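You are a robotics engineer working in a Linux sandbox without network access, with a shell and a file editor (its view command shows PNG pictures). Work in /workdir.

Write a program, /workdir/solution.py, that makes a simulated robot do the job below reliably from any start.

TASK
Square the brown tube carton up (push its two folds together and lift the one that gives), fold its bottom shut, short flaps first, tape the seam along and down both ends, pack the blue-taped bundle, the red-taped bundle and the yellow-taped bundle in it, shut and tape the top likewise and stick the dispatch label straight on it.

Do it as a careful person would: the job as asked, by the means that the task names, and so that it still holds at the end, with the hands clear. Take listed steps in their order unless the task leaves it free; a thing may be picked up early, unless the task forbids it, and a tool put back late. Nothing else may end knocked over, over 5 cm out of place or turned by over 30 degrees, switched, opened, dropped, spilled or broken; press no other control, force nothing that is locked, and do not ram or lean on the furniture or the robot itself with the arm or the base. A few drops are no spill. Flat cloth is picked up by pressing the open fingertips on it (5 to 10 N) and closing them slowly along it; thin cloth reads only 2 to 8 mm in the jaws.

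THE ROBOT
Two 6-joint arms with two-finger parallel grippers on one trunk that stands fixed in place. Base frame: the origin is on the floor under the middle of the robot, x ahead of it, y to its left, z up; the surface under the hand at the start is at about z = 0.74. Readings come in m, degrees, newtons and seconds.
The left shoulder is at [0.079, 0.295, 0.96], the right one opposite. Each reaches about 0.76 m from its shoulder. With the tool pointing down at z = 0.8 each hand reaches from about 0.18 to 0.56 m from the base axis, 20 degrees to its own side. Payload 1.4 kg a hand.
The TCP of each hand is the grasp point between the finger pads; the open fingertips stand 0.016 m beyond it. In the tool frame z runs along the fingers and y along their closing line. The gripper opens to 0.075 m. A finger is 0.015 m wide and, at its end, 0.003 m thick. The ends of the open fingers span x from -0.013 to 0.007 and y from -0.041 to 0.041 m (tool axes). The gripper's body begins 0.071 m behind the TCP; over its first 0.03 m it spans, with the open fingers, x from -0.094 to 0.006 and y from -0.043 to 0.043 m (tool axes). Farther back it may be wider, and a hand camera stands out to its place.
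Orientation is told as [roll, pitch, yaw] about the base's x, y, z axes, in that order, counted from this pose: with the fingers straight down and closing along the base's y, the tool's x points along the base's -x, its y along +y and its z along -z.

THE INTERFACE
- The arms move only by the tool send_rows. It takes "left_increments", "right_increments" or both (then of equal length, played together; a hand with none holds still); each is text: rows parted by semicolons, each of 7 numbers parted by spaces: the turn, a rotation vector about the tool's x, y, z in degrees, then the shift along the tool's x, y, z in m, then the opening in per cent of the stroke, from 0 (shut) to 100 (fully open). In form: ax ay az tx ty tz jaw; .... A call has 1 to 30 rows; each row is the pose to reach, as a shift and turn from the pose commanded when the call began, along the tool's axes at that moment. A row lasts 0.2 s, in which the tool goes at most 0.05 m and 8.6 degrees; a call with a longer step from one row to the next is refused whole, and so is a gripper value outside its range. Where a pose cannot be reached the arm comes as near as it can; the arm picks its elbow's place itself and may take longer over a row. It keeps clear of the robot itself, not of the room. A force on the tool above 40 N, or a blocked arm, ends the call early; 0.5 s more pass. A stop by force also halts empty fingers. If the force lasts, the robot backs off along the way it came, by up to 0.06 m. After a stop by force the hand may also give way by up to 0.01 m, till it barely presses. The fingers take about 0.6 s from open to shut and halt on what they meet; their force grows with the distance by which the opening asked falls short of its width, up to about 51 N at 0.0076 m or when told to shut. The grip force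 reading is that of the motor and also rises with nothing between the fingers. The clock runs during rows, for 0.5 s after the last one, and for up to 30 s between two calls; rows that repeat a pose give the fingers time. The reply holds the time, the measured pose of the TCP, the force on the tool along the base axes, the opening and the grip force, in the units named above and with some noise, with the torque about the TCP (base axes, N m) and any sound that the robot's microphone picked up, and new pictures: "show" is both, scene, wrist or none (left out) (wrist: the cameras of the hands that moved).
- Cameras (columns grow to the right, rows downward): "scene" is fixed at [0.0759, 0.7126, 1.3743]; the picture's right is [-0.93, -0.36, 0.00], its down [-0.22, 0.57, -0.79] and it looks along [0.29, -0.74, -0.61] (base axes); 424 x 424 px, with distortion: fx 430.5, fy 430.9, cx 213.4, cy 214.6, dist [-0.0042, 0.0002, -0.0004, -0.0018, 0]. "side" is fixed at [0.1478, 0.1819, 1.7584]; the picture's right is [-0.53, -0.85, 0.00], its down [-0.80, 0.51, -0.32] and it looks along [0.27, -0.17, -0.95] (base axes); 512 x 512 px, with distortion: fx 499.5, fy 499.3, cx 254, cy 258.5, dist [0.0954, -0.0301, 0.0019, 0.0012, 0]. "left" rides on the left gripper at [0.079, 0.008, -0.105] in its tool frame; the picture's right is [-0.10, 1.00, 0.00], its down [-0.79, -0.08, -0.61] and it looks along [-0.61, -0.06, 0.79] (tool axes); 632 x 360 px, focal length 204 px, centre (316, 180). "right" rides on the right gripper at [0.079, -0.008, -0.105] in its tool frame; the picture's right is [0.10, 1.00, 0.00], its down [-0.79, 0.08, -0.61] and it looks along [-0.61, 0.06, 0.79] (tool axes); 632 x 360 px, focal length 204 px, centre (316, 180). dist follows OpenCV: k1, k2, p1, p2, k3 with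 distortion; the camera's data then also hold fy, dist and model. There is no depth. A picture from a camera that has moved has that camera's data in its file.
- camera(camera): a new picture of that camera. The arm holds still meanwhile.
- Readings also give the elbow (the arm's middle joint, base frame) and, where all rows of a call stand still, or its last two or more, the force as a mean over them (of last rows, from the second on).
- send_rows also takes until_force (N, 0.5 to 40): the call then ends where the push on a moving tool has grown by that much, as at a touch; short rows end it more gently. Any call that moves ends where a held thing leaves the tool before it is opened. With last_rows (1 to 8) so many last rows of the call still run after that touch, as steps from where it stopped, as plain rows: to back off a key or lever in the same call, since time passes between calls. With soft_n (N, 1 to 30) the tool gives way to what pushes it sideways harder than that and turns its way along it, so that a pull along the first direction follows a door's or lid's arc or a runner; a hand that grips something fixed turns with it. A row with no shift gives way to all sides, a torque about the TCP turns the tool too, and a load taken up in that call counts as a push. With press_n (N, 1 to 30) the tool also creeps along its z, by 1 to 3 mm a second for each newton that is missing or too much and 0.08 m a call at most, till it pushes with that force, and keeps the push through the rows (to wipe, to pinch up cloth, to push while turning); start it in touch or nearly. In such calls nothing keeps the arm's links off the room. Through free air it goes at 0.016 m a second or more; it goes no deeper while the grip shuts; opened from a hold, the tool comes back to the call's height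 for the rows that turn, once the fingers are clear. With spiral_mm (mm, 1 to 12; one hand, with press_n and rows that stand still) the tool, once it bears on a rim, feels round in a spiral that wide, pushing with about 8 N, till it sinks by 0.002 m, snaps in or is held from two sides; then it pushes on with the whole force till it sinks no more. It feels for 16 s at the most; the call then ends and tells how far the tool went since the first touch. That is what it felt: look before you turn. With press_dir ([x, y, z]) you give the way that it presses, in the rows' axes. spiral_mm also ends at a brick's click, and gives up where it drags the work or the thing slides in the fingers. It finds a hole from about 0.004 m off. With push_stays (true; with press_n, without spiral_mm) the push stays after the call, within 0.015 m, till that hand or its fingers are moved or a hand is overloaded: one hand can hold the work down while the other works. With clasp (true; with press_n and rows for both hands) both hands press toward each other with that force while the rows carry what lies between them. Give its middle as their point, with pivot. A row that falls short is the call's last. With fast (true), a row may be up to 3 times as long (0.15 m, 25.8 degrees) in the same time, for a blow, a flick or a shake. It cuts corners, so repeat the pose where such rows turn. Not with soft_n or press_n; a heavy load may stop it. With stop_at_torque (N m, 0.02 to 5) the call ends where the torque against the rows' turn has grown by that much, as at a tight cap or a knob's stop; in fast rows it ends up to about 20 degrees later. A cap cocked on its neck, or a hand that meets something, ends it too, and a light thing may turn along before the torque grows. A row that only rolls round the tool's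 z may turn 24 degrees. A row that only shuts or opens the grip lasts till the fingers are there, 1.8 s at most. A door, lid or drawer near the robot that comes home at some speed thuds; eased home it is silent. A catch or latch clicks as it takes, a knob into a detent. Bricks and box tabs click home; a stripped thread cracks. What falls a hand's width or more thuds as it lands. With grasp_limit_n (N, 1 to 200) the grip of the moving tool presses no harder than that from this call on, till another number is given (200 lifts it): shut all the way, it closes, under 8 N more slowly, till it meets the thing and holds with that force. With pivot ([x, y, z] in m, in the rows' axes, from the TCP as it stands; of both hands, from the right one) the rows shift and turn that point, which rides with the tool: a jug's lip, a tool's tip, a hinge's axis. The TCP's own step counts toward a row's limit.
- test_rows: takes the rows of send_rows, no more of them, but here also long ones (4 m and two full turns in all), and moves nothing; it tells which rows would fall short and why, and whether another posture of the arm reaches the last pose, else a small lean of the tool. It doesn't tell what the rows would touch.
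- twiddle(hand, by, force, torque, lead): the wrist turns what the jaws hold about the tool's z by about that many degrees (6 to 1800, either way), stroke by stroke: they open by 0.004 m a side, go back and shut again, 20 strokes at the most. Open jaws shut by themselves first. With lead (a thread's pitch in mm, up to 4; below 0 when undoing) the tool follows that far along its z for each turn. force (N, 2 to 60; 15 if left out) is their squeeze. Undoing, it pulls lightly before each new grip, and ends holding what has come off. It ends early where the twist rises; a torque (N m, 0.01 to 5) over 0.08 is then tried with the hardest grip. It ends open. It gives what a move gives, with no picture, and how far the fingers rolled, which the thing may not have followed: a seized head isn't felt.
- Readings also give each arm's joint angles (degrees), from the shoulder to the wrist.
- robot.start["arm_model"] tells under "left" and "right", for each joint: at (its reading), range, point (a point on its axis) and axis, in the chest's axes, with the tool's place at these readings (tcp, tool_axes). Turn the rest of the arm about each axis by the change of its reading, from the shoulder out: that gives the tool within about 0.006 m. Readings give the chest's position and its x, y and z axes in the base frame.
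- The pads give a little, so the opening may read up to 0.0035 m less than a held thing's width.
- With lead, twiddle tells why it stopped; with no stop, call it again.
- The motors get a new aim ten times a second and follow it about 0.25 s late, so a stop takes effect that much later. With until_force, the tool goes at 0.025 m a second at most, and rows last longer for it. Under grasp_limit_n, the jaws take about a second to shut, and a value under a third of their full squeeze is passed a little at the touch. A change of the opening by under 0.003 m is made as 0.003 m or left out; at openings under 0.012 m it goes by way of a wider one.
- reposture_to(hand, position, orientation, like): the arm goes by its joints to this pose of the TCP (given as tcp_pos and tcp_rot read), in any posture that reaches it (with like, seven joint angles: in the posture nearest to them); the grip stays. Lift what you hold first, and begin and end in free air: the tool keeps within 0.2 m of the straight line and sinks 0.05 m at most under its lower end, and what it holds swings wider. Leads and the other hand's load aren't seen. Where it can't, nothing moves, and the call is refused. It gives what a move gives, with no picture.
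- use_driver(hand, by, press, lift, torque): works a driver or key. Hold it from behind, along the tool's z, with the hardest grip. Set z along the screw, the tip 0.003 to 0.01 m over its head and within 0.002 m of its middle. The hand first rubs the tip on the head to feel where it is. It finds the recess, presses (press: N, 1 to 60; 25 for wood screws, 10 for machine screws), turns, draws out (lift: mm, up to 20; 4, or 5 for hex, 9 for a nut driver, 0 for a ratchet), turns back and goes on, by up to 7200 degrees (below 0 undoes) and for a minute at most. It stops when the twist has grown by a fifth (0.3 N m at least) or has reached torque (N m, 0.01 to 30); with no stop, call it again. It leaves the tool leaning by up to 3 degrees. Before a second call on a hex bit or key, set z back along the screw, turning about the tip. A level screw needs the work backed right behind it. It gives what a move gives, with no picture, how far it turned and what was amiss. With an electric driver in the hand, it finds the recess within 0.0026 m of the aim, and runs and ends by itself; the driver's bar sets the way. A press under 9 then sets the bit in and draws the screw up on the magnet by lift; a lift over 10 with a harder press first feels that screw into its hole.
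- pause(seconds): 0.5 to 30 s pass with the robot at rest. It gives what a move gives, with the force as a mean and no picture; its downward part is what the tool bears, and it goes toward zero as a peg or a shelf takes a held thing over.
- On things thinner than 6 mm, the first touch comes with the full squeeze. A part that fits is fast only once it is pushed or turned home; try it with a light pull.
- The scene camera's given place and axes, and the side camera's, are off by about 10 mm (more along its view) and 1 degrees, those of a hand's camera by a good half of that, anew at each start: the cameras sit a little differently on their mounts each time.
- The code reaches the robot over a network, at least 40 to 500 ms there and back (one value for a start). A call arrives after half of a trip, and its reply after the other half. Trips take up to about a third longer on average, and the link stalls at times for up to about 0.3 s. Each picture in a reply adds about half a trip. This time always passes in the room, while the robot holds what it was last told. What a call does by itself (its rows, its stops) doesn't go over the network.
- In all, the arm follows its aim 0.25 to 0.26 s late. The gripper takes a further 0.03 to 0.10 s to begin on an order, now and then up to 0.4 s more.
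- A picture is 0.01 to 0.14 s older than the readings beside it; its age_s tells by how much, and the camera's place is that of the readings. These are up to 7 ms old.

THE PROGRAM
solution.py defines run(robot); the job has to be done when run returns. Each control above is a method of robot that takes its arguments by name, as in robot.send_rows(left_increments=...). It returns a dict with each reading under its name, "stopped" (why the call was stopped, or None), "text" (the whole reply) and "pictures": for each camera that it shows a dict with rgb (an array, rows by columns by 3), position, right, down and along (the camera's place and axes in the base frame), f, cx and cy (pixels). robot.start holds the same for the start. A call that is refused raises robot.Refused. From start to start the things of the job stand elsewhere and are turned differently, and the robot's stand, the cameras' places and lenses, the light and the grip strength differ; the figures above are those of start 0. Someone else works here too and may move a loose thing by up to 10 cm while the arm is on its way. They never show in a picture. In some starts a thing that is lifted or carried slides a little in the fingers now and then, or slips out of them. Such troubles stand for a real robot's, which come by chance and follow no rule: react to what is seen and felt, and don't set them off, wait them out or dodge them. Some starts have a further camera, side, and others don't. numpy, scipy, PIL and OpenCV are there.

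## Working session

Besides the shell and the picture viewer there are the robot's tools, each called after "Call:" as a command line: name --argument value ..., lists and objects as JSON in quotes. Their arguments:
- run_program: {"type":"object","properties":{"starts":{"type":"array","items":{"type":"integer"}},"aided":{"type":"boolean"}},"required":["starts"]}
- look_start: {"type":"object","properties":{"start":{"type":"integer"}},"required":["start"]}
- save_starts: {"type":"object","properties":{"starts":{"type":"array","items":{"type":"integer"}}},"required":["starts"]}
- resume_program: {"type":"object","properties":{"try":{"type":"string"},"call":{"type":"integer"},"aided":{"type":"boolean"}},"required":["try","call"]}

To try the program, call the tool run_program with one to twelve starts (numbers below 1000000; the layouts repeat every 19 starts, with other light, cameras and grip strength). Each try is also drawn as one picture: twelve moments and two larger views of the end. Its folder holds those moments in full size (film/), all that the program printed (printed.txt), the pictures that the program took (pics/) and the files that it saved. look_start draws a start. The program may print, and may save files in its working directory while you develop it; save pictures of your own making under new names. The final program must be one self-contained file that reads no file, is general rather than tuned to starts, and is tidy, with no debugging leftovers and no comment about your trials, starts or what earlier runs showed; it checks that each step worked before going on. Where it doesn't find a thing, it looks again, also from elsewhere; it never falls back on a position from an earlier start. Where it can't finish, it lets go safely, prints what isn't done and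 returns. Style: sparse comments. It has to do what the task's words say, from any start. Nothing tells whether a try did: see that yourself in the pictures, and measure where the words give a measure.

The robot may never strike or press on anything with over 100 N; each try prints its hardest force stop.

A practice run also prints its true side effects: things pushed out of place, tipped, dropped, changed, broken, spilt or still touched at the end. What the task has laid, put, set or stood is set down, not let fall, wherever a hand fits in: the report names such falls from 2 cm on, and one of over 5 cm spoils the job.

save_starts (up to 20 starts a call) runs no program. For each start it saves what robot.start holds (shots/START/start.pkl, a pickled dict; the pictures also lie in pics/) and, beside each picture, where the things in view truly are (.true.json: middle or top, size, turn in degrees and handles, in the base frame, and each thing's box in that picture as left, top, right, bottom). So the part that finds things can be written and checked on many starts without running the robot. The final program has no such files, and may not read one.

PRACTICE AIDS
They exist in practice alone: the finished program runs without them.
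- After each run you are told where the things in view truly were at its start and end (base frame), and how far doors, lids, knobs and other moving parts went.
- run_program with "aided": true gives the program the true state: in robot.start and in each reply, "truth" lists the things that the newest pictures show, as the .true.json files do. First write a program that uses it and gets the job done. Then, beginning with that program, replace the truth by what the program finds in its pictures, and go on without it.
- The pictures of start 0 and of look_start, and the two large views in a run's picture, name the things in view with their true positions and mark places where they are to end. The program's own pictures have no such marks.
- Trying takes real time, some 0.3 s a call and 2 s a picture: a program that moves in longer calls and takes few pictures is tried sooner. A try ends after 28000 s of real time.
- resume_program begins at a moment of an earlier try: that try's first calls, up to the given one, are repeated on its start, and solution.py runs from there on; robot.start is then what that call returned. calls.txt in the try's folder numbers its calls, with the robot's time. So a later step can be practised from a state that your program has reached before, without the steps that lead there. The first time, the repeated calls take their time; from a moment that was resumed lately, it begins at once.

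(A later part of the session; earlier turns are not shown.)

```bash
cd /workdir && cat src/65_planning.py
```

```text
# ---------------------------------------------------------------- planning

EITHER = (-1, 0, 1, 0)


def plan(**ranges):
    """Marks a method that works a motion out, and rates its ease, for values within these ranges."""
    def mark(method):
        method.ranges = ranges
        return method
    return mark


def sign(value):
    return np.where(value < 0, -1.0, 1.0)


class Planner(Eyes):
    tipping = False

    def __init__(self, robot):
        super().__init__(robot)
        self.grips, self.homes, self.moves, self.confirmed, self.located = {}, {}, 0, None, None

    def best(self, method, *given, **ranges):
        return self.suited(method, *given, search(lambda c: [method(*given, c).ease], effort=2, **{**method.ranges, **ranges}))

    def suited(self, method, *given):
        motion = method(*given)
        motion.c, motion.ease = given[-1], np.min(motion.ease)
        return motion

    def best_spot(self, uses, **ranges):
        """The spot that suits all its uses, each a planning method with its arguments. Gives the spot and its ease.

        Each spot tries several variants of each use; those that did well at good spots are bred on."""
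        rng, stock, variants = np.random.default_rng(3), {}, 8

        def rated(spots):
            for k, (method, *given) in enumerate(uses(spot(*np.repeat(spots, variants, 0).T))):
                low, wished, high, _, named = spans(method.ranges)
                size = (len(spots) * variants, len(low))
                parents = rng.choice(stock.get(k, [wished]), size[0]) + rng.normal(size=size) * (high - low) * rng.choice((0, 0.04, 0.12), size)
                trials = np.where(rng.random(size) < (0.08 if stock else 0.7), rng.uniform(low, high, size), np.clip(parents, low, high))
                ease = method(*given, named(trials.T)).ease.reshape(-1, variants)
                yield np.column_stack([ease.max(1), trials.reshape(*ease.shape, -1)[np.arange(len(ease)), ease.argmax(1)]])

        def score(c):
            fittest = [np.vstack(parts) for parts in zip(*map(rated, np.array_split(vec(c.x, c.y, c.yaw), len(c.x) // 60)))]
            eases = [trials[:, 0] for trials in fittest]
            good = np.argsort(-np.minimum(eases, 15).sum(0))[:len(c.x) // 4]
            stock.update({k: trials[good, 1:] for k, trials in enumerate(fittest)})
            return eases

        c = search(score, effort=2, **ranges)
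        return spot(c.x, c.y, c.yaw), c.ease

    def well_placed(self, uses, enough, moving, move, *given, **ranges):
        """Tells whether the carton's spot suits some uses; if there is a clearly better one, moves it there instead."""
        carton = self.carton
        ease = min(self.best(*use).ease for use in uses(carton))
        if ease < max(enough - 4 * self.moves, -6):
            goal, better = self.best_spot(lambda at: [*uses(carton.but(at=at)), (moving, carton, *given, at)], **ranges)
            if better > ease + 4 and (np.array(carton.at.gap(goal)) > (0.012, 3)).any():
                self.moves += 1
                move(*given, goal)
                return False
        self.moves = 0
        return True

    def room(self, box, without=()):
        """The ease for a thing that fills this box."""
        points = box.points((7, 5, 3))
        gaps = [np.minimum(other.distance(points).min(-1), box.distance(other.points()).min(-1)) for other in self.obstacles("carton", *without)]
        return least(*[8 + 1000 * gap for gap in gaps])

    def support(self, box):
        """How far inside the edge of table and bench a box stands."""
        cells = np.round((box.points((5, 3, 1)) - PLAN[0, 0]) / CELL).astype(int)
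        return least(1000 * self.footing[tuple(np.clip(cells[..., k], 0, PLAN.shape[k] - 1) for k in range(2))].min(-1))

    # ------------------------------------------------------------ keeping track of things

    def place(self, carton):
        self.carton = carton
        self.boxes["carton"] = carton.boxes()

    def fit(self, guess, views, doubt, reaches):
        def carton(v):
            return guess.but(at=spot(*v[:3]), corner=v[3], flaps=v[4:])

        values = np.array([*guess.at.p[:2], guess.at.yaw, guess.corner, *guess.flaps])
        fit = adjust(lambda v: carton(v).shapes(), values, np.multiply((0.01, 0.01, 3, 3, 4, 4, 4, 4), doubt), views, reaches, finest=0.0016)
        fit.carton = carton(fit.values)
        return fit

    def inspect(self, hands, doubt=1, enough=0.6):
        """Corrects the carton's place and shape from where the cameras are now. Tells whether they show it about as expected."""
        fit = self.fit(self.carton, self.shoot(*hands, *self.fixed), doubt, (20, 10, 5, 3))
        if fit.share > enough:
            self.place(fit.carton)
        return fit.share > enough

    def review(self, hands, *others):
        """Sees what has become of the carton: what was expected, or else one of the others."""
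        if not self.inspect(hands, 2):
            self.locate(self.carton, *others)

    def locate(self, *guesses):
        """Looks for the carton with the hands clear, wherever near its guessed places it may be."""
        guesses = guesses or [self.carton]
        for attempt in range(3):
            views = []
            for hand in HANDS:
                target = guesses[0].frame @ vec(0, 0, -DEPTH / 2)
                if self.peer(hand, target, slope=(20, 55 - 12 * attempt, 80), distance=(0.25, 0.36, 0.6), avoid=self.wary(0.06)):
                    views += self.shoot(hand)
            views += self.shoot(*self.fixed)
            fits = [self.fit(guess, views, 3, (24, 12, 6, 3)) for guess in guesses]
            if max(fit.share for fit in fits) < 0.75:
                shifts = np.arange(-0.15, 0.16, 0.03)
                trials = [guess.but(at=guess.at.moved(x, y).turned(rz(turn)))
                          for guess in guesses for x in shifts for y in shifts for turn in (-40, -20, 0, 20, 40)]
                trials.sort(key=lambda trial: -overlap(views, *trial.shapes()[0]))
                for kind in (Carton, Lying):
                    fits += [self.fit(trial, views, 4, (30, 20, 12, 6, 3)) for trial in [trial for trial in trials if type(trial) is kind][:5]]
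            fit = max(fits, key=lambda fit: fit.share * fit.matched * (1.15 if type(fit.carton) is type(guesses[0]) else 1))
            if fit.share > 0.65 - 0.04 * attempt:
                self.located = fit.carton
                return self.place(fit.carton)
        raise Trouble("the carton cannot be made out")

    def wary(self, margin):
        points = np.vstack([box.points() for box in self.boxes["carton"]])
        return [Box(Pose(), points.min(0) - margin, points.max(0) + margin)]

    def check(self, thing, *hands):
        """Corrects a thing's place from where the cameras are now; if it has gone, finds it anew and says so."""
        at, views = self.at[thing.name], self.shoot(*hands, *self.fixed, screens=self.boxes["carton"])
        fit = adjust(lambda v: thing.shapes(spot(*v)), (*at.p[:2], at.yaw), (0.008, 0.008, 3), views, (14, 7, 4, 3))
        if fit.share > thing.share and fit.matched > 15:
            self.note(thing, fit.values)
            return at.gap(self.at[thing.name])[0] < 0.015
        if at is self.confirmed:
            return True
        self.look_for(thing)
        self.confirmed = self.at[thing.name] if at.gap(self.at[thing.name])[0] < 0.01 else None
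        return False

    def look_for(self, thing):
        near, views, screens = self.at[thing.name].p, [], self.boxes["carton"]
        for hand in sorted(HANDS, key=lambda hand: norm(ROOT[hand] - near)) * 2:
            self.reach(OTHER[hand], REST[OTHER[hand]])
            if self.peer(hand, near, slope=(35, 50 if views else 70, 89), distance=(0.22, 0.33, 0.6), avoid=[LOW_DOWN]):
                more = self.shoot(hand, *self.fixed, screens=screens)
                views += more
                for some in (more, more[:1], views):
                    place = self.spy(thing, some, near)
                    if place is not None:
                        return self.note(thing, place)
        for more in self.sweep(screens):
            views += more
            place = self.spy(thing, views)
            if place is not None:
                return self.note(thing, place)
        raise Trouble("the %s is nowhere to be seen" % thing.name)

    # ------------------------------------------------------------ getting there and away

    def rest(self, *hands):
        for hand in hands or HANDS:
            if self.aimed(hand).gap(REST[hand])[0] > 0.01:
                self.go(hand, REST[hand])

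    def stand_by(self, motion):
        """Takes the hands to where a motion begins, and a hand that it does not use out of the way."""
        if motion.ease < -7:
            raise Trouble("there is no room for the arms")
        for hand in set(HANDS) - set(motion.ready):
            self.rest(hand)
        for hand, (pose, jaw) in motion.ready.items():
            jaw = self.jaw[hand] if self.load[hand][0] else jaw
            self.grip(hand, jaw)
            if not jaw and not self.load[hand][0] and self.width(hand) > 0.0015:
                raise Trouble("the fingers have caught on something")
            if self.stance(hand, pose, jaw, self.held[hand]).apart(self.stance(OTHER[hand])) < min(motion.ease, 30) - 2:
                self.rest(OTHER[hand])
            self.go(hand, pose)

    def prepare(self, method, *given, **ranges):
        """Plans a motion at the carton, goes to its beginning, and suits it to what is seen from there."""
        motion = self.best(method, self.carton, *given, **ranges)
        self.stand_by(motion)
        expected = self.carton
        if not self.inspect(motion.ready, 1, 0.35 if expected is self.located else 0.5) or expected.at.gap(self.carton.at)[0] > 0.02:
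            raise Trouble("the carton is not where it was")
        return self.suited(method, self.carton, *given, motion.c)

    def withdraw(self):
        """Lets go of the carton and draws the hands back from whatever they touch."""
        carrying = [thing.hand for thing in (GUN, *BUNDLES) if thing.name in self.grips]
        for hand in HANDS:
            self.settle(hand)
            if hand not in carrying and self.jaw[hand] == 0 and self.width(hand) > 0.001:
                self.grip(hand, 40 + min(60, 100 * self.width(hand) / STROKE))
            if min(self.stance(hand).gap(box) for box in [TABLE_TOP, *self.obstacles("trunk")]) > 20:
                continue
            tool, other = self.tool(hand), self.stance(OTHER[hand])
            away = lambda c: tool.along(z=-c.back).moved(z=c.up)

            def score(c):
                arm = self.stance(hand, away(c), self.jaw[hand], self.held[hand])
                return [self.ease(arm, beside=other, avoid=[TABLE_TOP, *self.boxes.get("carton", ())])]

            try:
                self.move(0.06, **{hand: away(search(score, back=(0, 0.05, 0.09), up=(0, 0.02, 0.12)))})
            except Trouble:
                pass

    # ------------------------------------------------------------ carrying things

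    def holds(self, thing):
        return self.width(thing.hand) > thing.widths[0]

    def grasp(self, thing, method, *given, **ranges):
        """Closes the fingers on a thing on the table."""
        hand = thing.hand
        for _ in range(5):
            motion = self.best(method, self.at[thing.name], *given, **ranges)
            self.stand_by(motion)
            if not self.check(thing, hand):
                continue
            self.homes.setdefault(thing.name, self.at[thing.name])
            pose = self.at[thing.name] @ motion.grip
            self.move(0.08, **{hand: [pose.moved(z=0.04), pose.moved(z=0.01)]})
            self.exact(0.002, **{hand: pose})
            if self.tool(hand).gap(pose)[0] < thing.leeway:
                self.grip(hand, 0, thing.squeeze)
            if self.holds(thing) and self.width(hand) < thing.widths[1]:
                self.grips[thing.name] = motion.grip
                self.hold(hand, motion.grip, thing.balls, thing.weight)
                del self.boxes[thing.name]
                return motion
            self.grip(hand, thing.jaw)
            self.move(0.1, **{hand: pose.moved(z=0.06)})
            self.look_for(thing)
        raise Trouble("the %s cannot be taken hold of" % thing.name)

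    def lift(self, thing, method, *given, **ranges):
        grip = self.grasp(thing, method, *given, **ranges).grip
        self.move(0.06, **{thing.hand: (self.at[thing.name] @ grip).moved(z=0.025)})
        self.check_grip(thing)

    def views_of_load(self, hand, *cameras):
        balls, self.held[hand] = self.held[hand], NOTHING
        views = self.shoot(*cameras)
        self.held[hand] = balls
        return views

    def check_grip(self, thing):
        """Sees how a carried thing has slid between the pads. A little is allowed for; after more it has to be taken anew."""
        views, tool, meant = self.views_of_load(thing.hand, thing.hand), self.tool(thing.hand), self.grips[thing.name]
        if not self.holds(thing):
            raise Trouble("the %s has slipped out" % thing.name)
        fits = [adjust(lambda v: thing.shapes(tool @ nudge(v) @ meant.inv()), (0, 0, down, 0, tilt, 0), (0.006, 0.002, 0.005, 1.5, 4, 1), views, (24, 12, 6, 3))
                for down, tilt in ((0, 0), (0.012, 0), (0.026, 0), (0, -12), (0, 12))]
        fit = max(fits, key=lambda fit: fit.share * (1.25 if fit is fits[0] else 1))
        if fit.share > 0.4 and fit.matched > 15:
            self.grips[thing.name] = meant @ nudge(fit.values * (1, 0, 1, 0, 1, 0)).inv()
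            self.hold(thing.hand, self.grips[thing.name], thing.balls, thing.weight)
            if norm(fit.values[:3]) > 0.012 or abs(fit.values[4]) > 7:
                raise Trouble("the %s has slid in the fingers" % thing.name)
        return fit

    def set_down(self, thing, pose, jaw):
        """Lowers a thing from just above its place, and lets go."""
        self.move(0.05, **{thing.hand: pose.moved(z=0.006)})
        self.hold(thing.hand)
        self.move(0.05, **{thing.hand: pose})
        self.grip(thing.hand, jaw)
        del self.grips[thing.name]

    def lay(self, thing, goal):
        pose = goal @ self.grips[thing.name]
        if self.aimed(thing.hand).gap(pose)[0] > 0.035:
            self.go(thing.hand, pose.moved(z=0.03))
        self.set_down(thing, pose, thing.jaw)
        self.note(thing, (*goal.p[:2], goal.yaw))
        self.move(0.1, **{thing.hand: pose.moved(z=0.06)})
        self.check(thing, thing.hand)

    def free_hands(self):
        """Lays a carried thing back where it was, or finds it where it has fallen."""
        lost = {}
        for thing in (GUN, *BUNDLES):
            if thing.name in self.grips and not self.holds(thing):
                lost[thing.name] = self.tool(thing.hand) @ self.grips.pop(thing.name).inv()
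                self.note(thing, (*lost[thing.name].p[:2], lost[thing.name].yaw))
                self.hold(thing.hand)
        self.withdraw()
        for thing in (GUN, *BUNDLES):
            if thing.name in self.grips:
                self.lay(thing, self.at[thing.name])
            elif thing.name in lost:
                self.look_for(thing)

    def guesses(self, carton=None):
        """The shapes that the carton may have come to."""
        carton = carton or self.carton
        if isinstance(carton, Lying):
            return [carton, carton.upended()] if carton.sealed else [carton] + [carton.but(corner=corner) for corner in (88, 45, 20, 4)]
        if self.tipping and not carton.sealed:
            return [carton, carton.tipped(1), carton.tipped(3)]
        return [carton] + [carton.but(flaps=flaps) for flaps in FLAP_STAGES]

    def persist(self, done, advance, patience=6):
        """Takes step after step, looking afresh after any trouble, until the result is there."""
        troubles, self.boxes["trunk"] = [], GUARDED
        while len(troubles) < patience:
            try:
                if troubles:
                    self.free_hands()
                    self.locate(*self.guesses())
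                for _ in range(14):
                    if done():
                        return
                    advance()
                raise Trouble("the steps lead nowhere")
            except (Trouble, self.robot.Refused) as trouble:
                troubles.append(trouble)
        raise Trouble(troubles[-1])
```

```bash
cd /workdir && cat src/80_closing.py
```

```text
# ---------------------------------------------------------------- folding the flaps

FOLDING_SPOTS = dict(x=(0.28, 0.39, 0.58), y=(-0.2, 0.02, 0.25), yaw=(65, 97, 125))
TAPING_SPOTS = dict(x=(0.28, 0.44, 0.62), y=(-0.32, -0.04, 0.25), yaw=(100, 145, 185))

# Onto both short flaps: the right one's angle, the hand's lean, the camera's push, and the fingertip's push inward and down.
HOLDING_DOWN = [(40, 72, 0, 0, 0), (55, 75, 3, 0, 0), (70, 78, 4, 0, 0), (85, 78, 4, 0, 0), (88, 70, 4, 0.3, 0), (90, 62, 4, 1.8, 1.5),
                (95, 46, 5, 1.5, 1.5), (100, 40, 5, 0.5, 0.5)]


class Folding(Opening):
    @plan(swing=(-20, 0, 20), lean=(66, 72, 76), along=(-0.02, 0, 0.02))
    def creasing(self, carton, k, c):
        hand, R = "left" if k else "right", carton.wall(k).R @ aim(c.swing, c.lean)

        def edge(angle):
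            return with_point(EDGE, carton.flap(k, angle) @ vec(0, c.along, FLAP - 0.002), R)

        arm = self.stance(hand, edge(column(0, 0, 40, 80)).moved(z=column(0.04, 0, 0, 0)))
        ease = least(self.ease(arm), 10 + self.ease(arm, avoid=[*carton.walls(), carton.leaf(1), carton.leaf(3)]))
        return SimpleNamespace(ease=ease, hand=hand, edge=edge, ready={hand: (edge(carton.flaps[k]).moved(z=0.04), 0)})

    def crease(self, k):
        """From across the carton, the fingers' sloping edge bears down on a short flap, which slides inward along it."""
        m = self.prepare(self.creasing, k)
        hand, first = m.hand, self.carton.flaps[k]
        angles = np.linspace(first, 82, 9)
        down = m.edge(angles)
        self.move(0.1, **{hand: m.edge(first).moved(z=0.008)})
        self.move(0.05, **{hand: pushing(hand, down, np.interp(angles - first, (0, 10, 35), (3, 5, 7))[:, None] * down.R[:, 0], EDGE)})
        jammed = norm(self.felt(hand, EDGE)) > 11
        self.move(0.1, **{hand: [m.edge(vec(65, 45, 25)), m.edge(10).moved(z=0.04)]})
        if jammed:
            self.leaning = {1: -3, 3: -3}
            raise Trouble("a short flap has caught on a long one")
        self.bend(**{OTHER[hand]: 52})
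        self.review([hand], *self.guesses())

    def bend(self, **angles):
        self.place(self.carton.but(flaps=[angles.get(name, angle) for name, angle in zip(SIDES, self.carton.flaps)]))

    # ------------------------------------------------------------ the long flaps, pinched

    def pinching(self, carton, k, hand, c, last):
        side, first = 1 if (k == 3) == (hand == "left") else -1, carton.flaps[k]
        astride = np.clip((SPAN[k] + 0.012 - c.along - 0.045 * sin(c.lean)) / 0.008, 0, 1)
        rise = astride * np.maximum(0, 0.037 - 0.045 * cos(c.lean))

        def grip(angle, at=carton.at, off=0.0):
            """Right off, the fingers are past the flap's end or else over its edge."""
            return pinch(carton.but(at=at).flap(k, angle), side * c.along, 0.058 + off * rise, -side, c.lean).along(z=-0.045 * off)

        arm = self.stance(hand, grip(first + column(0, 0, 0.5, 1) * (last - first), off=column(1, 0, 0, 0)), 20)
        ease = self.ease(arm, avoid=[carton.leaf(4 - k)], touch=[*carton.walls(), carton.leaf(0), carton.leaf(2)])
        return SimpleNamespace(ease=ease, k=k, hand=hand, grip=grip, ready={hand: (grip(first, off=1), 40)})

    def roll(self, m, angles, down):
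        self.move(0.05, 20, **{m.hand: pushing(m.hand, m.grip(vec(*angles), self.carton.at), -np.reshape(down, (-1, 1)) * UP)})
        if not 0.001 < self.width(m.hand) < 0.008:
            raise Trouble("the flap is not in the fingers")

    def nip(self, m):
        self.move(0.06, **{m.hand: m.grip(self.carton.flaps[m.k])})
        self.grip(m.hand, 0)
        self.roll(m, [self.carton.flaps[m.k]], 0)

    def leave(self, m, angle):
        self.move(0.05, 20, **{m.hand: m.grip(angle, self.carton.at)})
        self.grip(m.hand, 30)
        self.move(0.08, **{m.hand: m.grip(angle, self.carton.at, 1)})
        self.bend(**{SIDES[m.k]: angle})
        self.review([m.hand], *self.guesses())

    @plan(lean=(40, 74, 95), along=(0.07, 0.088, 0.1), swing=(-8, 0, 18), last=(56, 75, 75))
    def trapping(self, carton, c):
        def across(angle, lean, out=0.0):
            return with_point(LENS, carton.flap(2, angle).moved(z=CARD) @ vec(0.002 + out, -0.015, 0.058), carton.frame.R @ aim(c.swing, lean))

        m = self.pinching(carton, 3, "left", c, c.last)
        m.across, m.away = across, across(90, 46).moved(*np.moveaxis(toward(carton.at, column(0, -0.05), column(0.015, 0.03), column(0.03, 0.1)), -1, 0))
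        right = self.stance("right", across(column(40, 70, 100, 100), column(72, 78, 40, 40), column(0.035, 0, 0, 0)))
        m.ease = least(m.ease, 8 + self.ease(self.stance("left", m.grip(column(0, 0, 0, 40))), right), self.ease(self.stance("right", m.away)))
        m.ready["right"] = (across(carton.flaps[2] - 8, 72, 0.03), 0)
        return m

    def trap(self):
        """The right hand holds both short flaps down, with its tip and its camera, while the left rolls the far flap over them."""
        m = self.prepare(self.trapping)
        self.nip(m)
        angles, leans, forces, inward, down = np.array(HOLDING_DOWN, float).T
        held = pushing("right", m.across(angles, leans), -forces[:, None] * self.carton.flap(2, angles).R[..., 0], LENS)
        self.move(0.05, 20, right=pushing("right", held, toward(self.carton.at, -inward, 0, -down) * (not self.carton.sealed)))
        self.roll(m, np.linspace(self.carton.flaps[3], 40, 5), 7)
        self.move(0.1, right=m.away)
        self.roll(m, (*np.linspace(48, m.c.last, 4), m.c.last, 50, 42), (7, 8, 9, 9, 9, 5, 2.5))
        self.bend(left=86, right=86)
        self.leave(m, 32)

    @plan(lean=(20, 74, 95), along=(0.04, 0.088, 0.1), last=(56, 68, 68))
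    def rolling(self, carton, k, hand, c):
        return self.pinching(carton, k, hand, c, c.last)

    def roll_in(self, k, hand):
        m = self.prepare(self.rolling, k, hand)
        self.nip(m)
        self.roll(m, (*np.linspace(self.carton.flaps[k], m.c.last, 8), m.c.last, 50, 40), (6, 8, *[9] * 7, 5, 2))
        self.leave(m, 30)

    @plan(lean=(-10, 45, 85), along=(-0.02, 0.05, 0.09))
    def spreading(self, carton, k, hand, c):
        m = self.pinching(carton, k, hand, c, -30)
        arm = self.stance(hand, m.grip(carton.flaps[k], off=column(1, 0.5, 0)), 40)
        m.ease = least(m.ease, self.ease(arm, avoid=[carton.leaf(0), carton.leaf(2)]))
        return m

    def spread(self, k, hand):
        """Bends a long flap outward, out of the short flaps' way."""
        m = self.prepare(self.spreading, k, hand)
        self.leaning[k] += 5
        self.nip(m)
        self.roll(m, (0, -10, -20, -30, -30, -15), (3, 5, 7, 7, 7, 3))
        self.leave(m, -5)

    @plan(lean=(10, 74, 95), along=(0.03, 0.088, 0.1))
    def hauling(self, carton, k, hand, goal, c):
        angle = 48 * (carton.flaps[k] > 15)
        m, on_way = self.pinching(carton, k, hand, c, angle), carton.but(at=carton.at.blend(goal, column(0.25, 0.5, 0.75, 1)))
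        arms = self.stance(hand, m.grip(angle, on_way.at)), self.stance(hand, m.grip(carton.flaps[k], goal, column(0, 1)), 30)
        m.ease, m.angle = least(m.ease, *map(self.ease, arms), self.room(on_way.bulk(0.06)), 2 * self.support(on_way.bulk()) + 90), angle
        return m

    def haul(self, k, hand, goal):
        """Takes the carton along by a flap; an open tube would be drawn askew, so it is carried."""
        m = self.prepare(self.hauling, k, hand, goal)
        lifted = not m.angle and not self.carton.sealed
        self.nip(m)
        for _ in range(3):
            at = self.carton.at
            far, turned = at.gap(goal)
            if far < 0.008 and turned < 2.5:
                break
            pull = 5.0 * self.carton.sealed * unit(goal.p - at.p) * min(1.0, far / 0.01) + (1.0 if lifted else -2.5) * UP
            on_way = m.grip(m.angle, at.blend(goal, np.linspace(0, 1, 9))).moved(z=0.015 * lifted)
            self.move(0.06, 20, **{hand: pushing(hand, on_way, pull)})
            self.place(self.carton.but(at=goal))
            self.roll(m, [m.angle], 0 if lifted else 2.5)
            grip, tool, angle = goal.inv() @ m.grip(m.angle, goal), self.tool(hand), self.carton.flaps[k]
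            yaw = (tool @ grip.inv()).yaw
            self.place(self.carton.but(at=spot(*(tool.p - rz(yaw) @ grip.p)[:2], yaw)))
            self.bend(**{SIDES[k]: m.angle})
            if not self.inspect([hand], 1.5):
                raise Trouble("the carton has not followed")
            self.bend(**{SIDES[k]: angle})
        self.leave(m, self.carton.flaps[k])

    def stands_well(self, uses, enough=5, **ranges):
        """Tells whether the open carton's spot suits these uses; if not, hauls it to a better one."""
        eases = {(k, hand): self.best(self.hauling, self.carton, k, hand, self.carton.at).ease for k in (3, 1) for hand in HANDS}
        k, hand = (3, "left") if eases[3, "left"] > 5 else max(eases, key=eases.get)
        return self.well_placed(uses, enough, self.hauling, self.haul, k, hand, **ranges)

    @plan(along=(-0.06, 0, 0.06, 2), left_swing=(-88, 45, 88, 1), right_swing=(-88, 45, 88, 1), left_lean=(15, 40, 70), right_lean=(15, 40, 70))
    def flattening(self, carton, c):
        def tip(hand, share, out=0.0):
            k, along, R = (3, c.along, aim(180 + c.left_swing, c.left_lean)) if hand == "left" else (1, -c.along, aim(180 + c.right_swing, c.right_lean))
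            flap = carton.flap(k, carton.flaps[k] + share * (90 - carton.flaps[k]))
            return with_point(TIP, flap @ vec(0.005 + out, along, 0.052), carton.wall(k).R @ R), -flap.R[..., 0]

        arms = [self.stance(hand, tip(hand, column(0, 0, 1), column(0.025, 0, 0))[0]) for hand in HANDS]
        return SimpleNamespace(ease=self.ease(*arms, touch=carton.boxes()), tip=tip, ready={hand: (tip(hand, 0, 0.025)[0], 0) for hand in HANDS})

    def flatten(self):
        """Pressed right down from both sides at once, the long flaps spring back less far."""
        m = self.prepare(self.flattening)
        shares, forces = column(0, 0.2, 0.4, 0.6, 0.8, 1, 1, 1, 0.7, 0.45, 0.3), column(0, 2.5, 5, 7, 8, 10, 13, 13, 5, 1.5, 0)
        paths = {hand: m.tip(hand, shares) for hand in HANDS}
        self.move(0.05, **{hand: [pushing(hand, pose, forces[..., None] * inward), m.tip(hand, 0.3, 0.035)[0]] for hand, (pose, inward) in paths.items()})
        self.bend(near=50, far=50)
        self.review(HANDS, *self.guesses())

    def folding_uses(self, carton):
        creased = carton.but(at=carton.at.turned(rz(0 if carton.sealed else -5)), flaps=CREASED)
        return [(self.creasing, carton, 2), (self.creasing, carton, 0), (self.trapping, creased)]


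# ---------------------------------------------------------------- taping

NOSE = ROLLER + GUN_MIDDLE * UP
GUN_UPRIGHT = np.array([[-1.0, 0, 0], [0, 0, 1], [0, 1, 0]])

# Where the roller's axis is when it touches an end wall or the top, and how far down the ends it goes.
END, TOP, LOWEST = LENGTH / 2 + CARD + 0.012, CARD / 2 + 0.012, -0.058

# The roller's way: place along the seam, height, the gun's tilt, and the push along and down. It rounds the edges lightly.
ONTO_THE_END = [(-END - 0.015, LOWEST, 75, 0, 0), (-END, LOWEST, 75, 1, 0), (-END, LOWEST, 75, 5.2, 0), (-END, -0.033, 75, 5.2, 0)]
OFF_THE_END = [(-END, -0.033, 75, 1, 0), (-END - 0.015, -0.033, 75, 0, 0)]
UP_THE_END = [(-END, -0.015, 75, 5.2, 0)]
ABOVE_THE_TOP = [(-END, -0.014, 75, 1, 0), (-END, 0.009, 75, 0, 0), (-0.128, TOP + 0.004, 75, 0, 0), (-0.114, TOP + 0.004, 74, 0, 0)]
ONTO_THE_TOP = [(-0.11, TOP, 73, 0, 1), (-0.105, TOP, 73, 0, 7.5), (-0.065, TOP, 72, 0, 7.5), (-0.025, TOP, 70, 0, 7.5)]
ALONG_THE_TOP = [(0.02, TOP, 60, 0, 7.5), (0.06, TOP, 48, 0, 7.5), (0.095, TOP, 38, 0, 7.5)]
OVER_THE_EDGE = [(0.109, TOP, 35, 0, 7), (0.109, TOP, 35, 0, 1), (0.133, TOP + 0.002, 32, 0, 0), (END + 0.008, 0.004, 30, 0, 0), (END + 0.008, -0.015, 30, 0, 0)]
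ROUND_THE_EDGE = [(END, -0.016, 30, -2, 0), (END, -0.017, 30, -5.7, 0), (END, -0.028, 30, -5.7, 0)]
DOWN_THE_END = [(END, LOWEST, 30, -5.7, 0)]
CUTTING = [(END, LOWEST, tilt, -5, 0) for tilt in (44, 52, 58, 64)]
LAST_END = ROUND_THE_EDGE + DOWN_THE_END + CUTTING

# The joints' friction sets the roller this far aside where it turns toward the top or the last end.
DRIFT = 0.0045

# The tape runs this far beside the reckoned line. After a strip that did not take, lines fanning out to either side are tried.
OFF_SEAM, FANNING = -0.005, (0, -0.0035, 0.0035)

# The left fingers gather the long flaps: their height, their push and their opening. They brace a share of their push against the roller's.
GATHERING = [(0.062, 0, 100), (0.045, 6, 100), (0.035, 9, 75), (0.025, 11, 58), (0.015, 11, 45), (0.008, 11, 35)]
BRACE = 0.13
GUN_SPOTS = dict(x=(0.22, 0.75), y=(-0.65, 0.0), yaw=(-60, 150))
GUN_LEANS = (-18, -9, 0, 10)


def gun_grip(backward, lean, along=-0.061):
    return Pose(vec(along, -0.017, GUN_MIDDLE - 0.006), aim(180 * backward, lean))


class Taping(Folding):
    def gun_room(self, carton, at):
        boxes = GUN.boxes(at)
        clear = [8 + 1000 * carton.bulk(FLAP).distance(box.points((3, 2, 1))).min(-1) for box in boxes]
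        return least(*clear, *[self.room(box, [GUN.name]) for box in boxes], self.support(Box(at, (-0.03, -0.04, 0), (0.09, 0.05, 0))))

    @plan(along=(-0.14, -0.075, -0.07, 8), lean=(-10, 10, 50))
    def turning(self, at, goal, c):
        grip, on_way = gun_grip(False, c.lean, c.along), at.blend(goal, column(0, 0, 0.33, 0.66, 1, 1))
        arm = self.stance("right", on_way.moved(z=column(0.05, 0, 0, 0, 0, 0.05)) @ grip, GUN.jaw)
        ease = least(self.ease(arm, avoid=self.boxes["carton"], without=[GUN.name]) + 5, self.gun_room(self.carton, at.blend(goal, column(0.33, 0.66, 1))),
                     2 * self.stance("right", at @ grip, GUN.jaw).gap(Box(at, (-0.02, -0.043, 0), (0.09, 0.064, 0.056))) - 6)
        return SimpleNamespace(ease=ease, grip=grip, ready={"right": ((at @ grip).moved(z=0.05), GUN.jaw)})

    @plan(lean=(GUN_LEANS[0], 0, GUN_LEANS[-1]))
    def wielding(self, at, later, c):
        grip = gun_grip(True, c.lean)
        arm = self.stance("right", at.moved(z=column(0.08, 0)) @ grip, GUN.jaw)
        ease = least(self.ease(arm, avoid=self.boxes["carton"], without=[GUN.name]), np.interp(c.lean, GUN_LEANS, later))
        return SimpleNamespace(ease=ease, grip=grip, ready={"right": ((at @ grip).moved(z=0.06), GUN.jaw)})

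    def turn_gun(self, goal):
        """Draws the gun along the table by its handle."""
        grip = self.grasp(GUN, self.turning, goal).grip
        at = self.at[GUN.name]
        self.hold("right", grip, GUN.balls, GUN.weight / 3)
        self.move(0.05, 20, right=at.blend(goal, np.linspace(0, 1, 5)) @ grip)
        self.hold("right")
        self.exact(0.003, right=goal @ grip)
        self.lay(GUN, goal)

    def gun_spot(self, uses, yaw):
        wished = (*self.at[GUN.name].p[:2], yaw)
        return self.best_spot(uses, **{name: (low, wish, high) for (name, (low, high)), wish in zip(GUN_SPOTS.items(), wished)})

    def bring_gun(self, goal):
        """Where one draw will not do, it takes two."""
        at = self.at[GUN.name]
        direct = self.best(self.turning, at, goal).ease
        if direct < 0:
            halfway, ease = self.gun_spot(lambda via: [(self.turning, at, via), (self.turning, via, goal)], at.yaw)
            if ease > direct + 3:
                self.turn_gun(halfway)
        self.turn_gun(goal)

    def take_gun(self):
        """Taping needs the hand the other way round on the handle than the gun's place allows, so it is turned first."""
        at, later = self.at[GUN.name], [self.best(self.taping, self.carton, lean=lean).ease for lean in GUN_LEANS]
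        ease = self.best(self.wielding, at, later).ease
        if ease < min(6, max(later) - 4):
            goal, better = self.gun_spot(lambda goal: [(self.turning, at, goal), (self.wielding, goal, later)], 65)
            if better < 0:
                goal, better = self.gun_spot(lambda goal: [(self.turning, goal, goal), (self.wielding, goal, later)], 65)
            if max(ease, better) < 0 and not self.cramped:
                self.cramped = True
                raise Trouble("the carton leaves no room for the gun")
            if better > ease + 4:
                self.bring_gun(goal)
        self.lift(GUN, self.wielding, later)

    @plan(lean=(-12, 0, 12), astride_at=(0.05, 0.06, 0.085), astride_swing=(-25, 0, 25), astride_lean=(30, 40, 72),
          aside_at=(-0.05, 0.01, 0.04), aside_off=(0.02, 0.02, 0.045), aside_swing=(-25, 30, 85), aside_lean=(15, 35, 72))
    def taping(self, carton, c):
        frame, grip = carton.frame, self.grips.get(GUN.name) or gun_grip(True, c.lean)
        usual = self.grips.get(GUN.name) or gun_grip(True, np.mean(c.lean))
        held = np.column_stack([usual.inv() @ GUN.balls[:, :3], GUN.balls[:, 3]])

        def gun(x, z, tilt, y=0.0):
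            return frame @ with_point(NOSE, vec(x, y, np.maximum(z, LOWEST + 0.006 * carton.sealed)), ry(-np.asarray(tilt)) @ GUN_UPRIGHT) @ grip

        def astride(z):
            off_middle = FLAP * (sin(carton.flaps[3]) - sin(carton.flaps[1])) / 2 * np.clip(z / 0.045, 0, 1)
            return frame @ with_point(TIP, vec(c.astride_at, off_middle, z), aim(180 + c.astride_swing, c.astride_lean))

        def aside(z, out=0.0):
            return frame @ with_point(TIP, vec(c.aside_at, -np.maximum(c.aside_off, out), z), aim(90 + c.aside_swing, c.aside_lean))

        def orders_apart(holding, way, slant):
            x, z, tilt, along, down = [column(*values) for values in zip(*way)]
            right = strained("right", solve("right", gun(x, z, tilt))[0], toward(carton.at, along, 0, -down), usual.inv() @ NOSE)
            left = Stance("left", strained("left", solve("left", holding)[0], column(8, 16)[..., None, None] * toward(carton.at, slant, 0, -1)), 35)
            return *Stance("right", right, 29).apart(left), *left.gap(TRUNK[0])

        early = self.stance("right", gun(column(-0.175, -END, -0.122, -0.03), column(0, LOWEST, TOP, TOP), column(75, 75, 72, 70)), 29, held)
        late = self.stance("right", gun(column(-0.03, 0.04, 0.1, END + 0.008, END, END, END + 0.035), column(TOP, TOP, TOP, 0.004, LOWEST, LOWEST, -0.05),
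                                        column(70, 55, 35, 30, 30, 57, 57)), 29, held)
        ease = least(self.ease(early, self.stance("left", astride(column(0.09, 0.005, 0.005, 0.03)), 50)),
                     self.ease(late, self.stance("left", aside(column(0.04, 0.04, 0, 0, 0, 0, 0), column(0.085, 0.085, 0, 0, 0, 0, 0)))),
                     *orders_apart(astride(0.005), ONTO_THE_END[-1:] + ONTO_THE_TOP[-1:], 0),
                     *orders_apart(aside(0), OVER_THE_EDGE[:2] + ROUND_THE_EDGE[1:2] + DOWN_THE_END + CUTTING[1:2], BRACE))
        return SimpleNamespace(ease=ease, gun=gun, astride=astride, aside=aside, roller=grip.inv() @ NOSE,
                               ready={"right": (gun(-0.175, 0, 75), 0), "left": (astride(0.09), 100)})

    @plan(x=(0.3, 0.55, 0.75, 0), y=(-0.55, -0.25, 0.0, 0), yaw=(30, 65, 100, 0), **taping.ranges)
    def cramped_taping(self, carton, c):
        """Taping, together with a spot beside the carton from which to take the gun up."""
        at = spot(c.x, c.y, c.yaw)
        arm = self.stance("right", at.moved(z=column(0.08, 0)) @ gun_grip(True, c.lean), GUN.jaw)
        return SimpleNamespace(ease=least(self.taping(carton, c).ease, self.ease(arm, avoid=carton.boxes(), without=[GUN.name]), self.gun_room(carton, at)))

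    def pressed(self, m, way):
        x, z, tilt, along, down = np.array(way, float).T
        y = np.where(np.hypot(along, down) > 2, *self.trim[::-1]) - self.off_seam
        return pushing("right", m.gun(x, z, tilt, y), toward(self.carton.at, self.firmness * along, 0, -down), m.roller)

    def roller(self, m):
        return self.carton.frame.inv() @ self.tool("right") @ m.roller

    def draw(self, m, way, speed=0.035):
        """Leads the roller along a way, steering out its sideways error. Gives the sounds: tape rips as it is laid, and snaps when cut or torn.

        An uncut strip would drag the carton along, so a stop does not end the way."""
        self.sounds = []
        for k, step in enumerate(way):
            hold = norm(self.felt("left"))
            try:
                self.move(speed, 15, right=self.pressed(m, [step]))
            except Trouble:
                self.stops += 1
                if self.stops > 4 or not self.holds(GUN):
                    raise
                self.settle(*HANDS)
                if hold > 3:
                    self.bear_down("left", max(3, 0.8 * hold), self.pressed(m, way[k:]))
                continue
            error = self.roller(m)[1] + self.off_seam
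            self.trim[int(np.hypot(*step[3:]) > 2)] -= np.clip(0.6 * error, -0.006, 0.006)
        return self.sounds

    def follow(self, m, axis, touched):
        """Takes the carton to be where the roller touches it: it may have slid or tilted, and the reckoning is a little off."""
        error = self.roller(m)[axis] - touched
        self.place(self.carton.but(at=self.carton.at.along(*np.clip(error, (-0.025, 0, -0.012), (0.05, 0, 0.012)) * np.eye(3)[axis])))
        return self.suited(self.taping, self.carton, m.c)

    def straddle(self, step, *given, **paths):
        """A step of the left hand is tried twice: the flaps may slip out from between its fingers, which stops a move but does no harm."""
        try:
            step(*given, **paths)
        except Trouble:
            self.settle(*HANDS)
            step(*given, **paths)

    def tape(self):
        """The left hand holds the long flaps down, then the carton, while the right draws the gun up, along and down."""
        self.take_gun()
        self.lay_tape()

    def start_strip(self, m):
        """The tape takes only where the roller is well in line with the seam."""
        usual = self.off_seam
        for self.off_seam in (usual, usual + 0.009, usual - 0.009):
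            sounds = self.draw(m, ONTO_THE_END[:2]) + self.draw(m, ONTO_THE_END[2:], 0.022)
            if "rip" in sounds:
                return sounds
            self.draw(m, OFF_THE_END)
        self.firmness = min(1.3, self.firmness + 0.1)
        raise Trouble("the tape does not take")

    def end_strip(self, m, hold):
        """Lays the tape down the last end and cuts it. Tells whether that has worked."""
        self.trim[0] -= DRIFT
        down = self.draw(m, ROUND_THE_EDGE[:1], 0.03)
        if norm(self.felt("left")) < 0.6 * hold:
            self.straddle(self.bear_down, "left", hold, self.pressed(m, LAST_END), toward(self.carton.at, BRACE))
        down += self.draw(m, ROUND_THE_EDGE[1:2], 0.03)
        if END - 0.022 < self.roller(m)[0] < END - 0.01:
            m = self.follow(m, 0, END - 0.01)
        down += self.draw(m, ROUND_THE_EDGE[2:], 0.03)
        tail, low = self.draw(m, DOWN_THE_END, 0.02), self.roller(m)[2] < -0.028
        cut = any("snap" in self.draw(m, [step]) for step in CUTTING)
        self.draw(m, [(END, LOWEST, 52, 0, 0), (END + 0.035, LOWEST + 0.01, 57, 0, 0)])
        return low and cut and (down + tail).count("rip") >= 2 and "snap" not in down

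    def lay_tape(self):
        m, hold = self.prepare(self.taping), 14 if self.carton.sealed else 20
        self.check_grip(GUN)
        m = self.suited(self.taping, self.carton, m.c)
        fan = FANNING[self.strips % len(FANNING)]
        self.off_seam, self.trim, self.stops = OFF_SEAM + fan, np.zeros(2), 0
        for z, down, jaw in GATHERING if min(self.carton.flaps[1::2]) < 78 else [(0.012, 0, 35), (0.003, 5, 35)]:
            self.straddle(self.move, 0.05, jaw={"left": jaw}, left=pushing("left", m.astride(z), -down * UP))
        self.bear_down("left", hold, self.pressed(m, ONTO_THE_END), toward(self.carton.at, -BRACE))
        if (self.carton.frame.inv() @ self.tool("left") @ TIP)[2] > 0.011:
            raise Trouble("the long flaps are not down")
        foot, up = self.start_strip(m), self.draw(m, UP_THE_END, 0.02)
        m = self.follow(m, 0, -END)
        top = self.draw(m, ABOVE_THE_TOP[:1])
        m = self.follow(m, 0, -END)
        self.straddle(self.bear_down, "left", 12, self.pressed(m, ABOVE_THE_TOP + ONTO_THE_TOP))
        top += self.draw(m, ABOVE_THE_TOP[1:])
        self.trim -= DRIFT
        top += self.draw(m, ONTO_THE_TOP)
        self.straddle(self.move, 0.1, left=[m.astride(0.01), m.astride(0.035).along(z=-0.012)])
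        self.straddle(self.move, 0.15, jaw={"left": 0}, left=m.aside(0.04, 0.085))
        self.place(self.carton.but(flaps=SHUT))
        if not self.carton.sealed:
            self.inspect(["left"])
        self.off_seam += fan
        top += self.draw(self.suited(self.taping, self.carton, m.c), ONTO_THE_TOP[-1:] + ALONG_THE_TOP)
        m = self.follow(m, 2, TOP)
        self.straddle(self.move, 0.1, left=[m.aside(0.025), m.aside(0.008), pushing("left", m.aside(0.002), -4 * UP)])
        self.straddle(self.bear_down, "left", hold, self.pressed(m, OVER_THE_EDGE + LAST_END), toward(self.carton.at, BRACE))
        top += self.draw(m, OVER_THE_EDGE)
        ended = self.end_strip(m, hold)
        self.move(0.2, left=[m.aside(0.005), m.aside(0.05)])
        self.place(self.carton.but(at=spot(*self.carton.at.p[:2], self.carton.at.yaw)))
        self.strip_whole = ended and (foot + up).count("rip") >= 2 and top.count("rip") >= 8 and "snap" not in up + top
        self.rest("left")
        self.lay(GUN, self.at[GUN.name])
        self.review(["left"], *self.guesses())
        if not self.taped():
            self.firmness, self.strips = min(1.3, self.firmness + 0.1), self.strips + 1
            raise Trouble("the tape does not run along the seam and down both ends")

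    def taped(self):
        return self.strip_whole and min(self.carton.flaps) > 78

    def shut(self):
        left, near, right, far = self.carton.flaps
        if min(left, right) < 70:
            k = 2 if right < 25 else 0 if left < 25 else None
            leaning = [n for n, allowed in self.leaning.items() if self.carton.flaps[n] > allowed]
            if k is not None and leaning and max(near, far) < 25:
                hand = max(HANDS, key=lambda hand: self.best(self.spreading, self.carton, leaning[0], hand).ease)
                if self.stands_well(lambda carton: [(self.spreading, carton, leaning[0], hand)], 0, **FOLDING_SPOTS):
                    self.spread(leaning[0], hand)
            elif k is not None and far < 15:
                if self.stands_well(lambda carton: [(self.creasing, carton, k)], 0, **FOLDING_SPOTS):
                    self.crease(k)
            elif self.stands_well(lambda carton: [(self.trapping, carton)], 2, **FOLDING_SPOTS):
                self.trap()
        elif min(near, far) < 15:
            k = 1 if near < far else 3
            hand = max(HANDS, key=lambda hand: self.best(self.rolling, self.carton, k, hand).ease)
            if self.stands_well(lambda carton: [(self.rolling, carton, k, hand)], 2, **FOLDING_SPOTS):
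                self.roll_in(k, hand)
        elif self.stands_well(lambda carton: [(self.cramped_taping if self.cramped else self.taping, carton), (self.flattening, carton)], 5, **TAPING_SPOTS):
            self.flatten() if sin(near) + sin(far) < 1.38 else self.tape()

    def folding_spot(self, lying, hand, *more):
        def uses(at):
            upright = Carton(at, 90, OPEN, lying.sealed)
            return [*self.folding_uses(upright), (self.standing, lying, hand, at), *[(method, upright) for method in more]]

        return self.best_spot(uses, **FOLDING_SPOTS)

    def raise_up(self, *more):
        if self.carton.corner < 68:
            return self.open_up()
        hand = "right" if self.best(self.grasping, self.carton, "right").ease > 5 else max(HANDS, key=lambda hand: self.best(self.grasping, self.carton, hand).ease)
        self.stand(hand, self.folding_spot(self.carton, hand, *more)[0])

    def stand_up(self):
        self.persist(lambda: not isinstance(self.carton, Lying), self.raise_up)

    def close(self):
        self.strips, self.strip_whole, self.cramped, self.firmness = 0, False, False, 1.1 if self.carton.sealed else 1.0
        self.leaning = dict.fromkeys((1, 3), 6.5 if self.carton.sealed else 3.4)
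        self.persist(self.taped, self.shut, 8)
```

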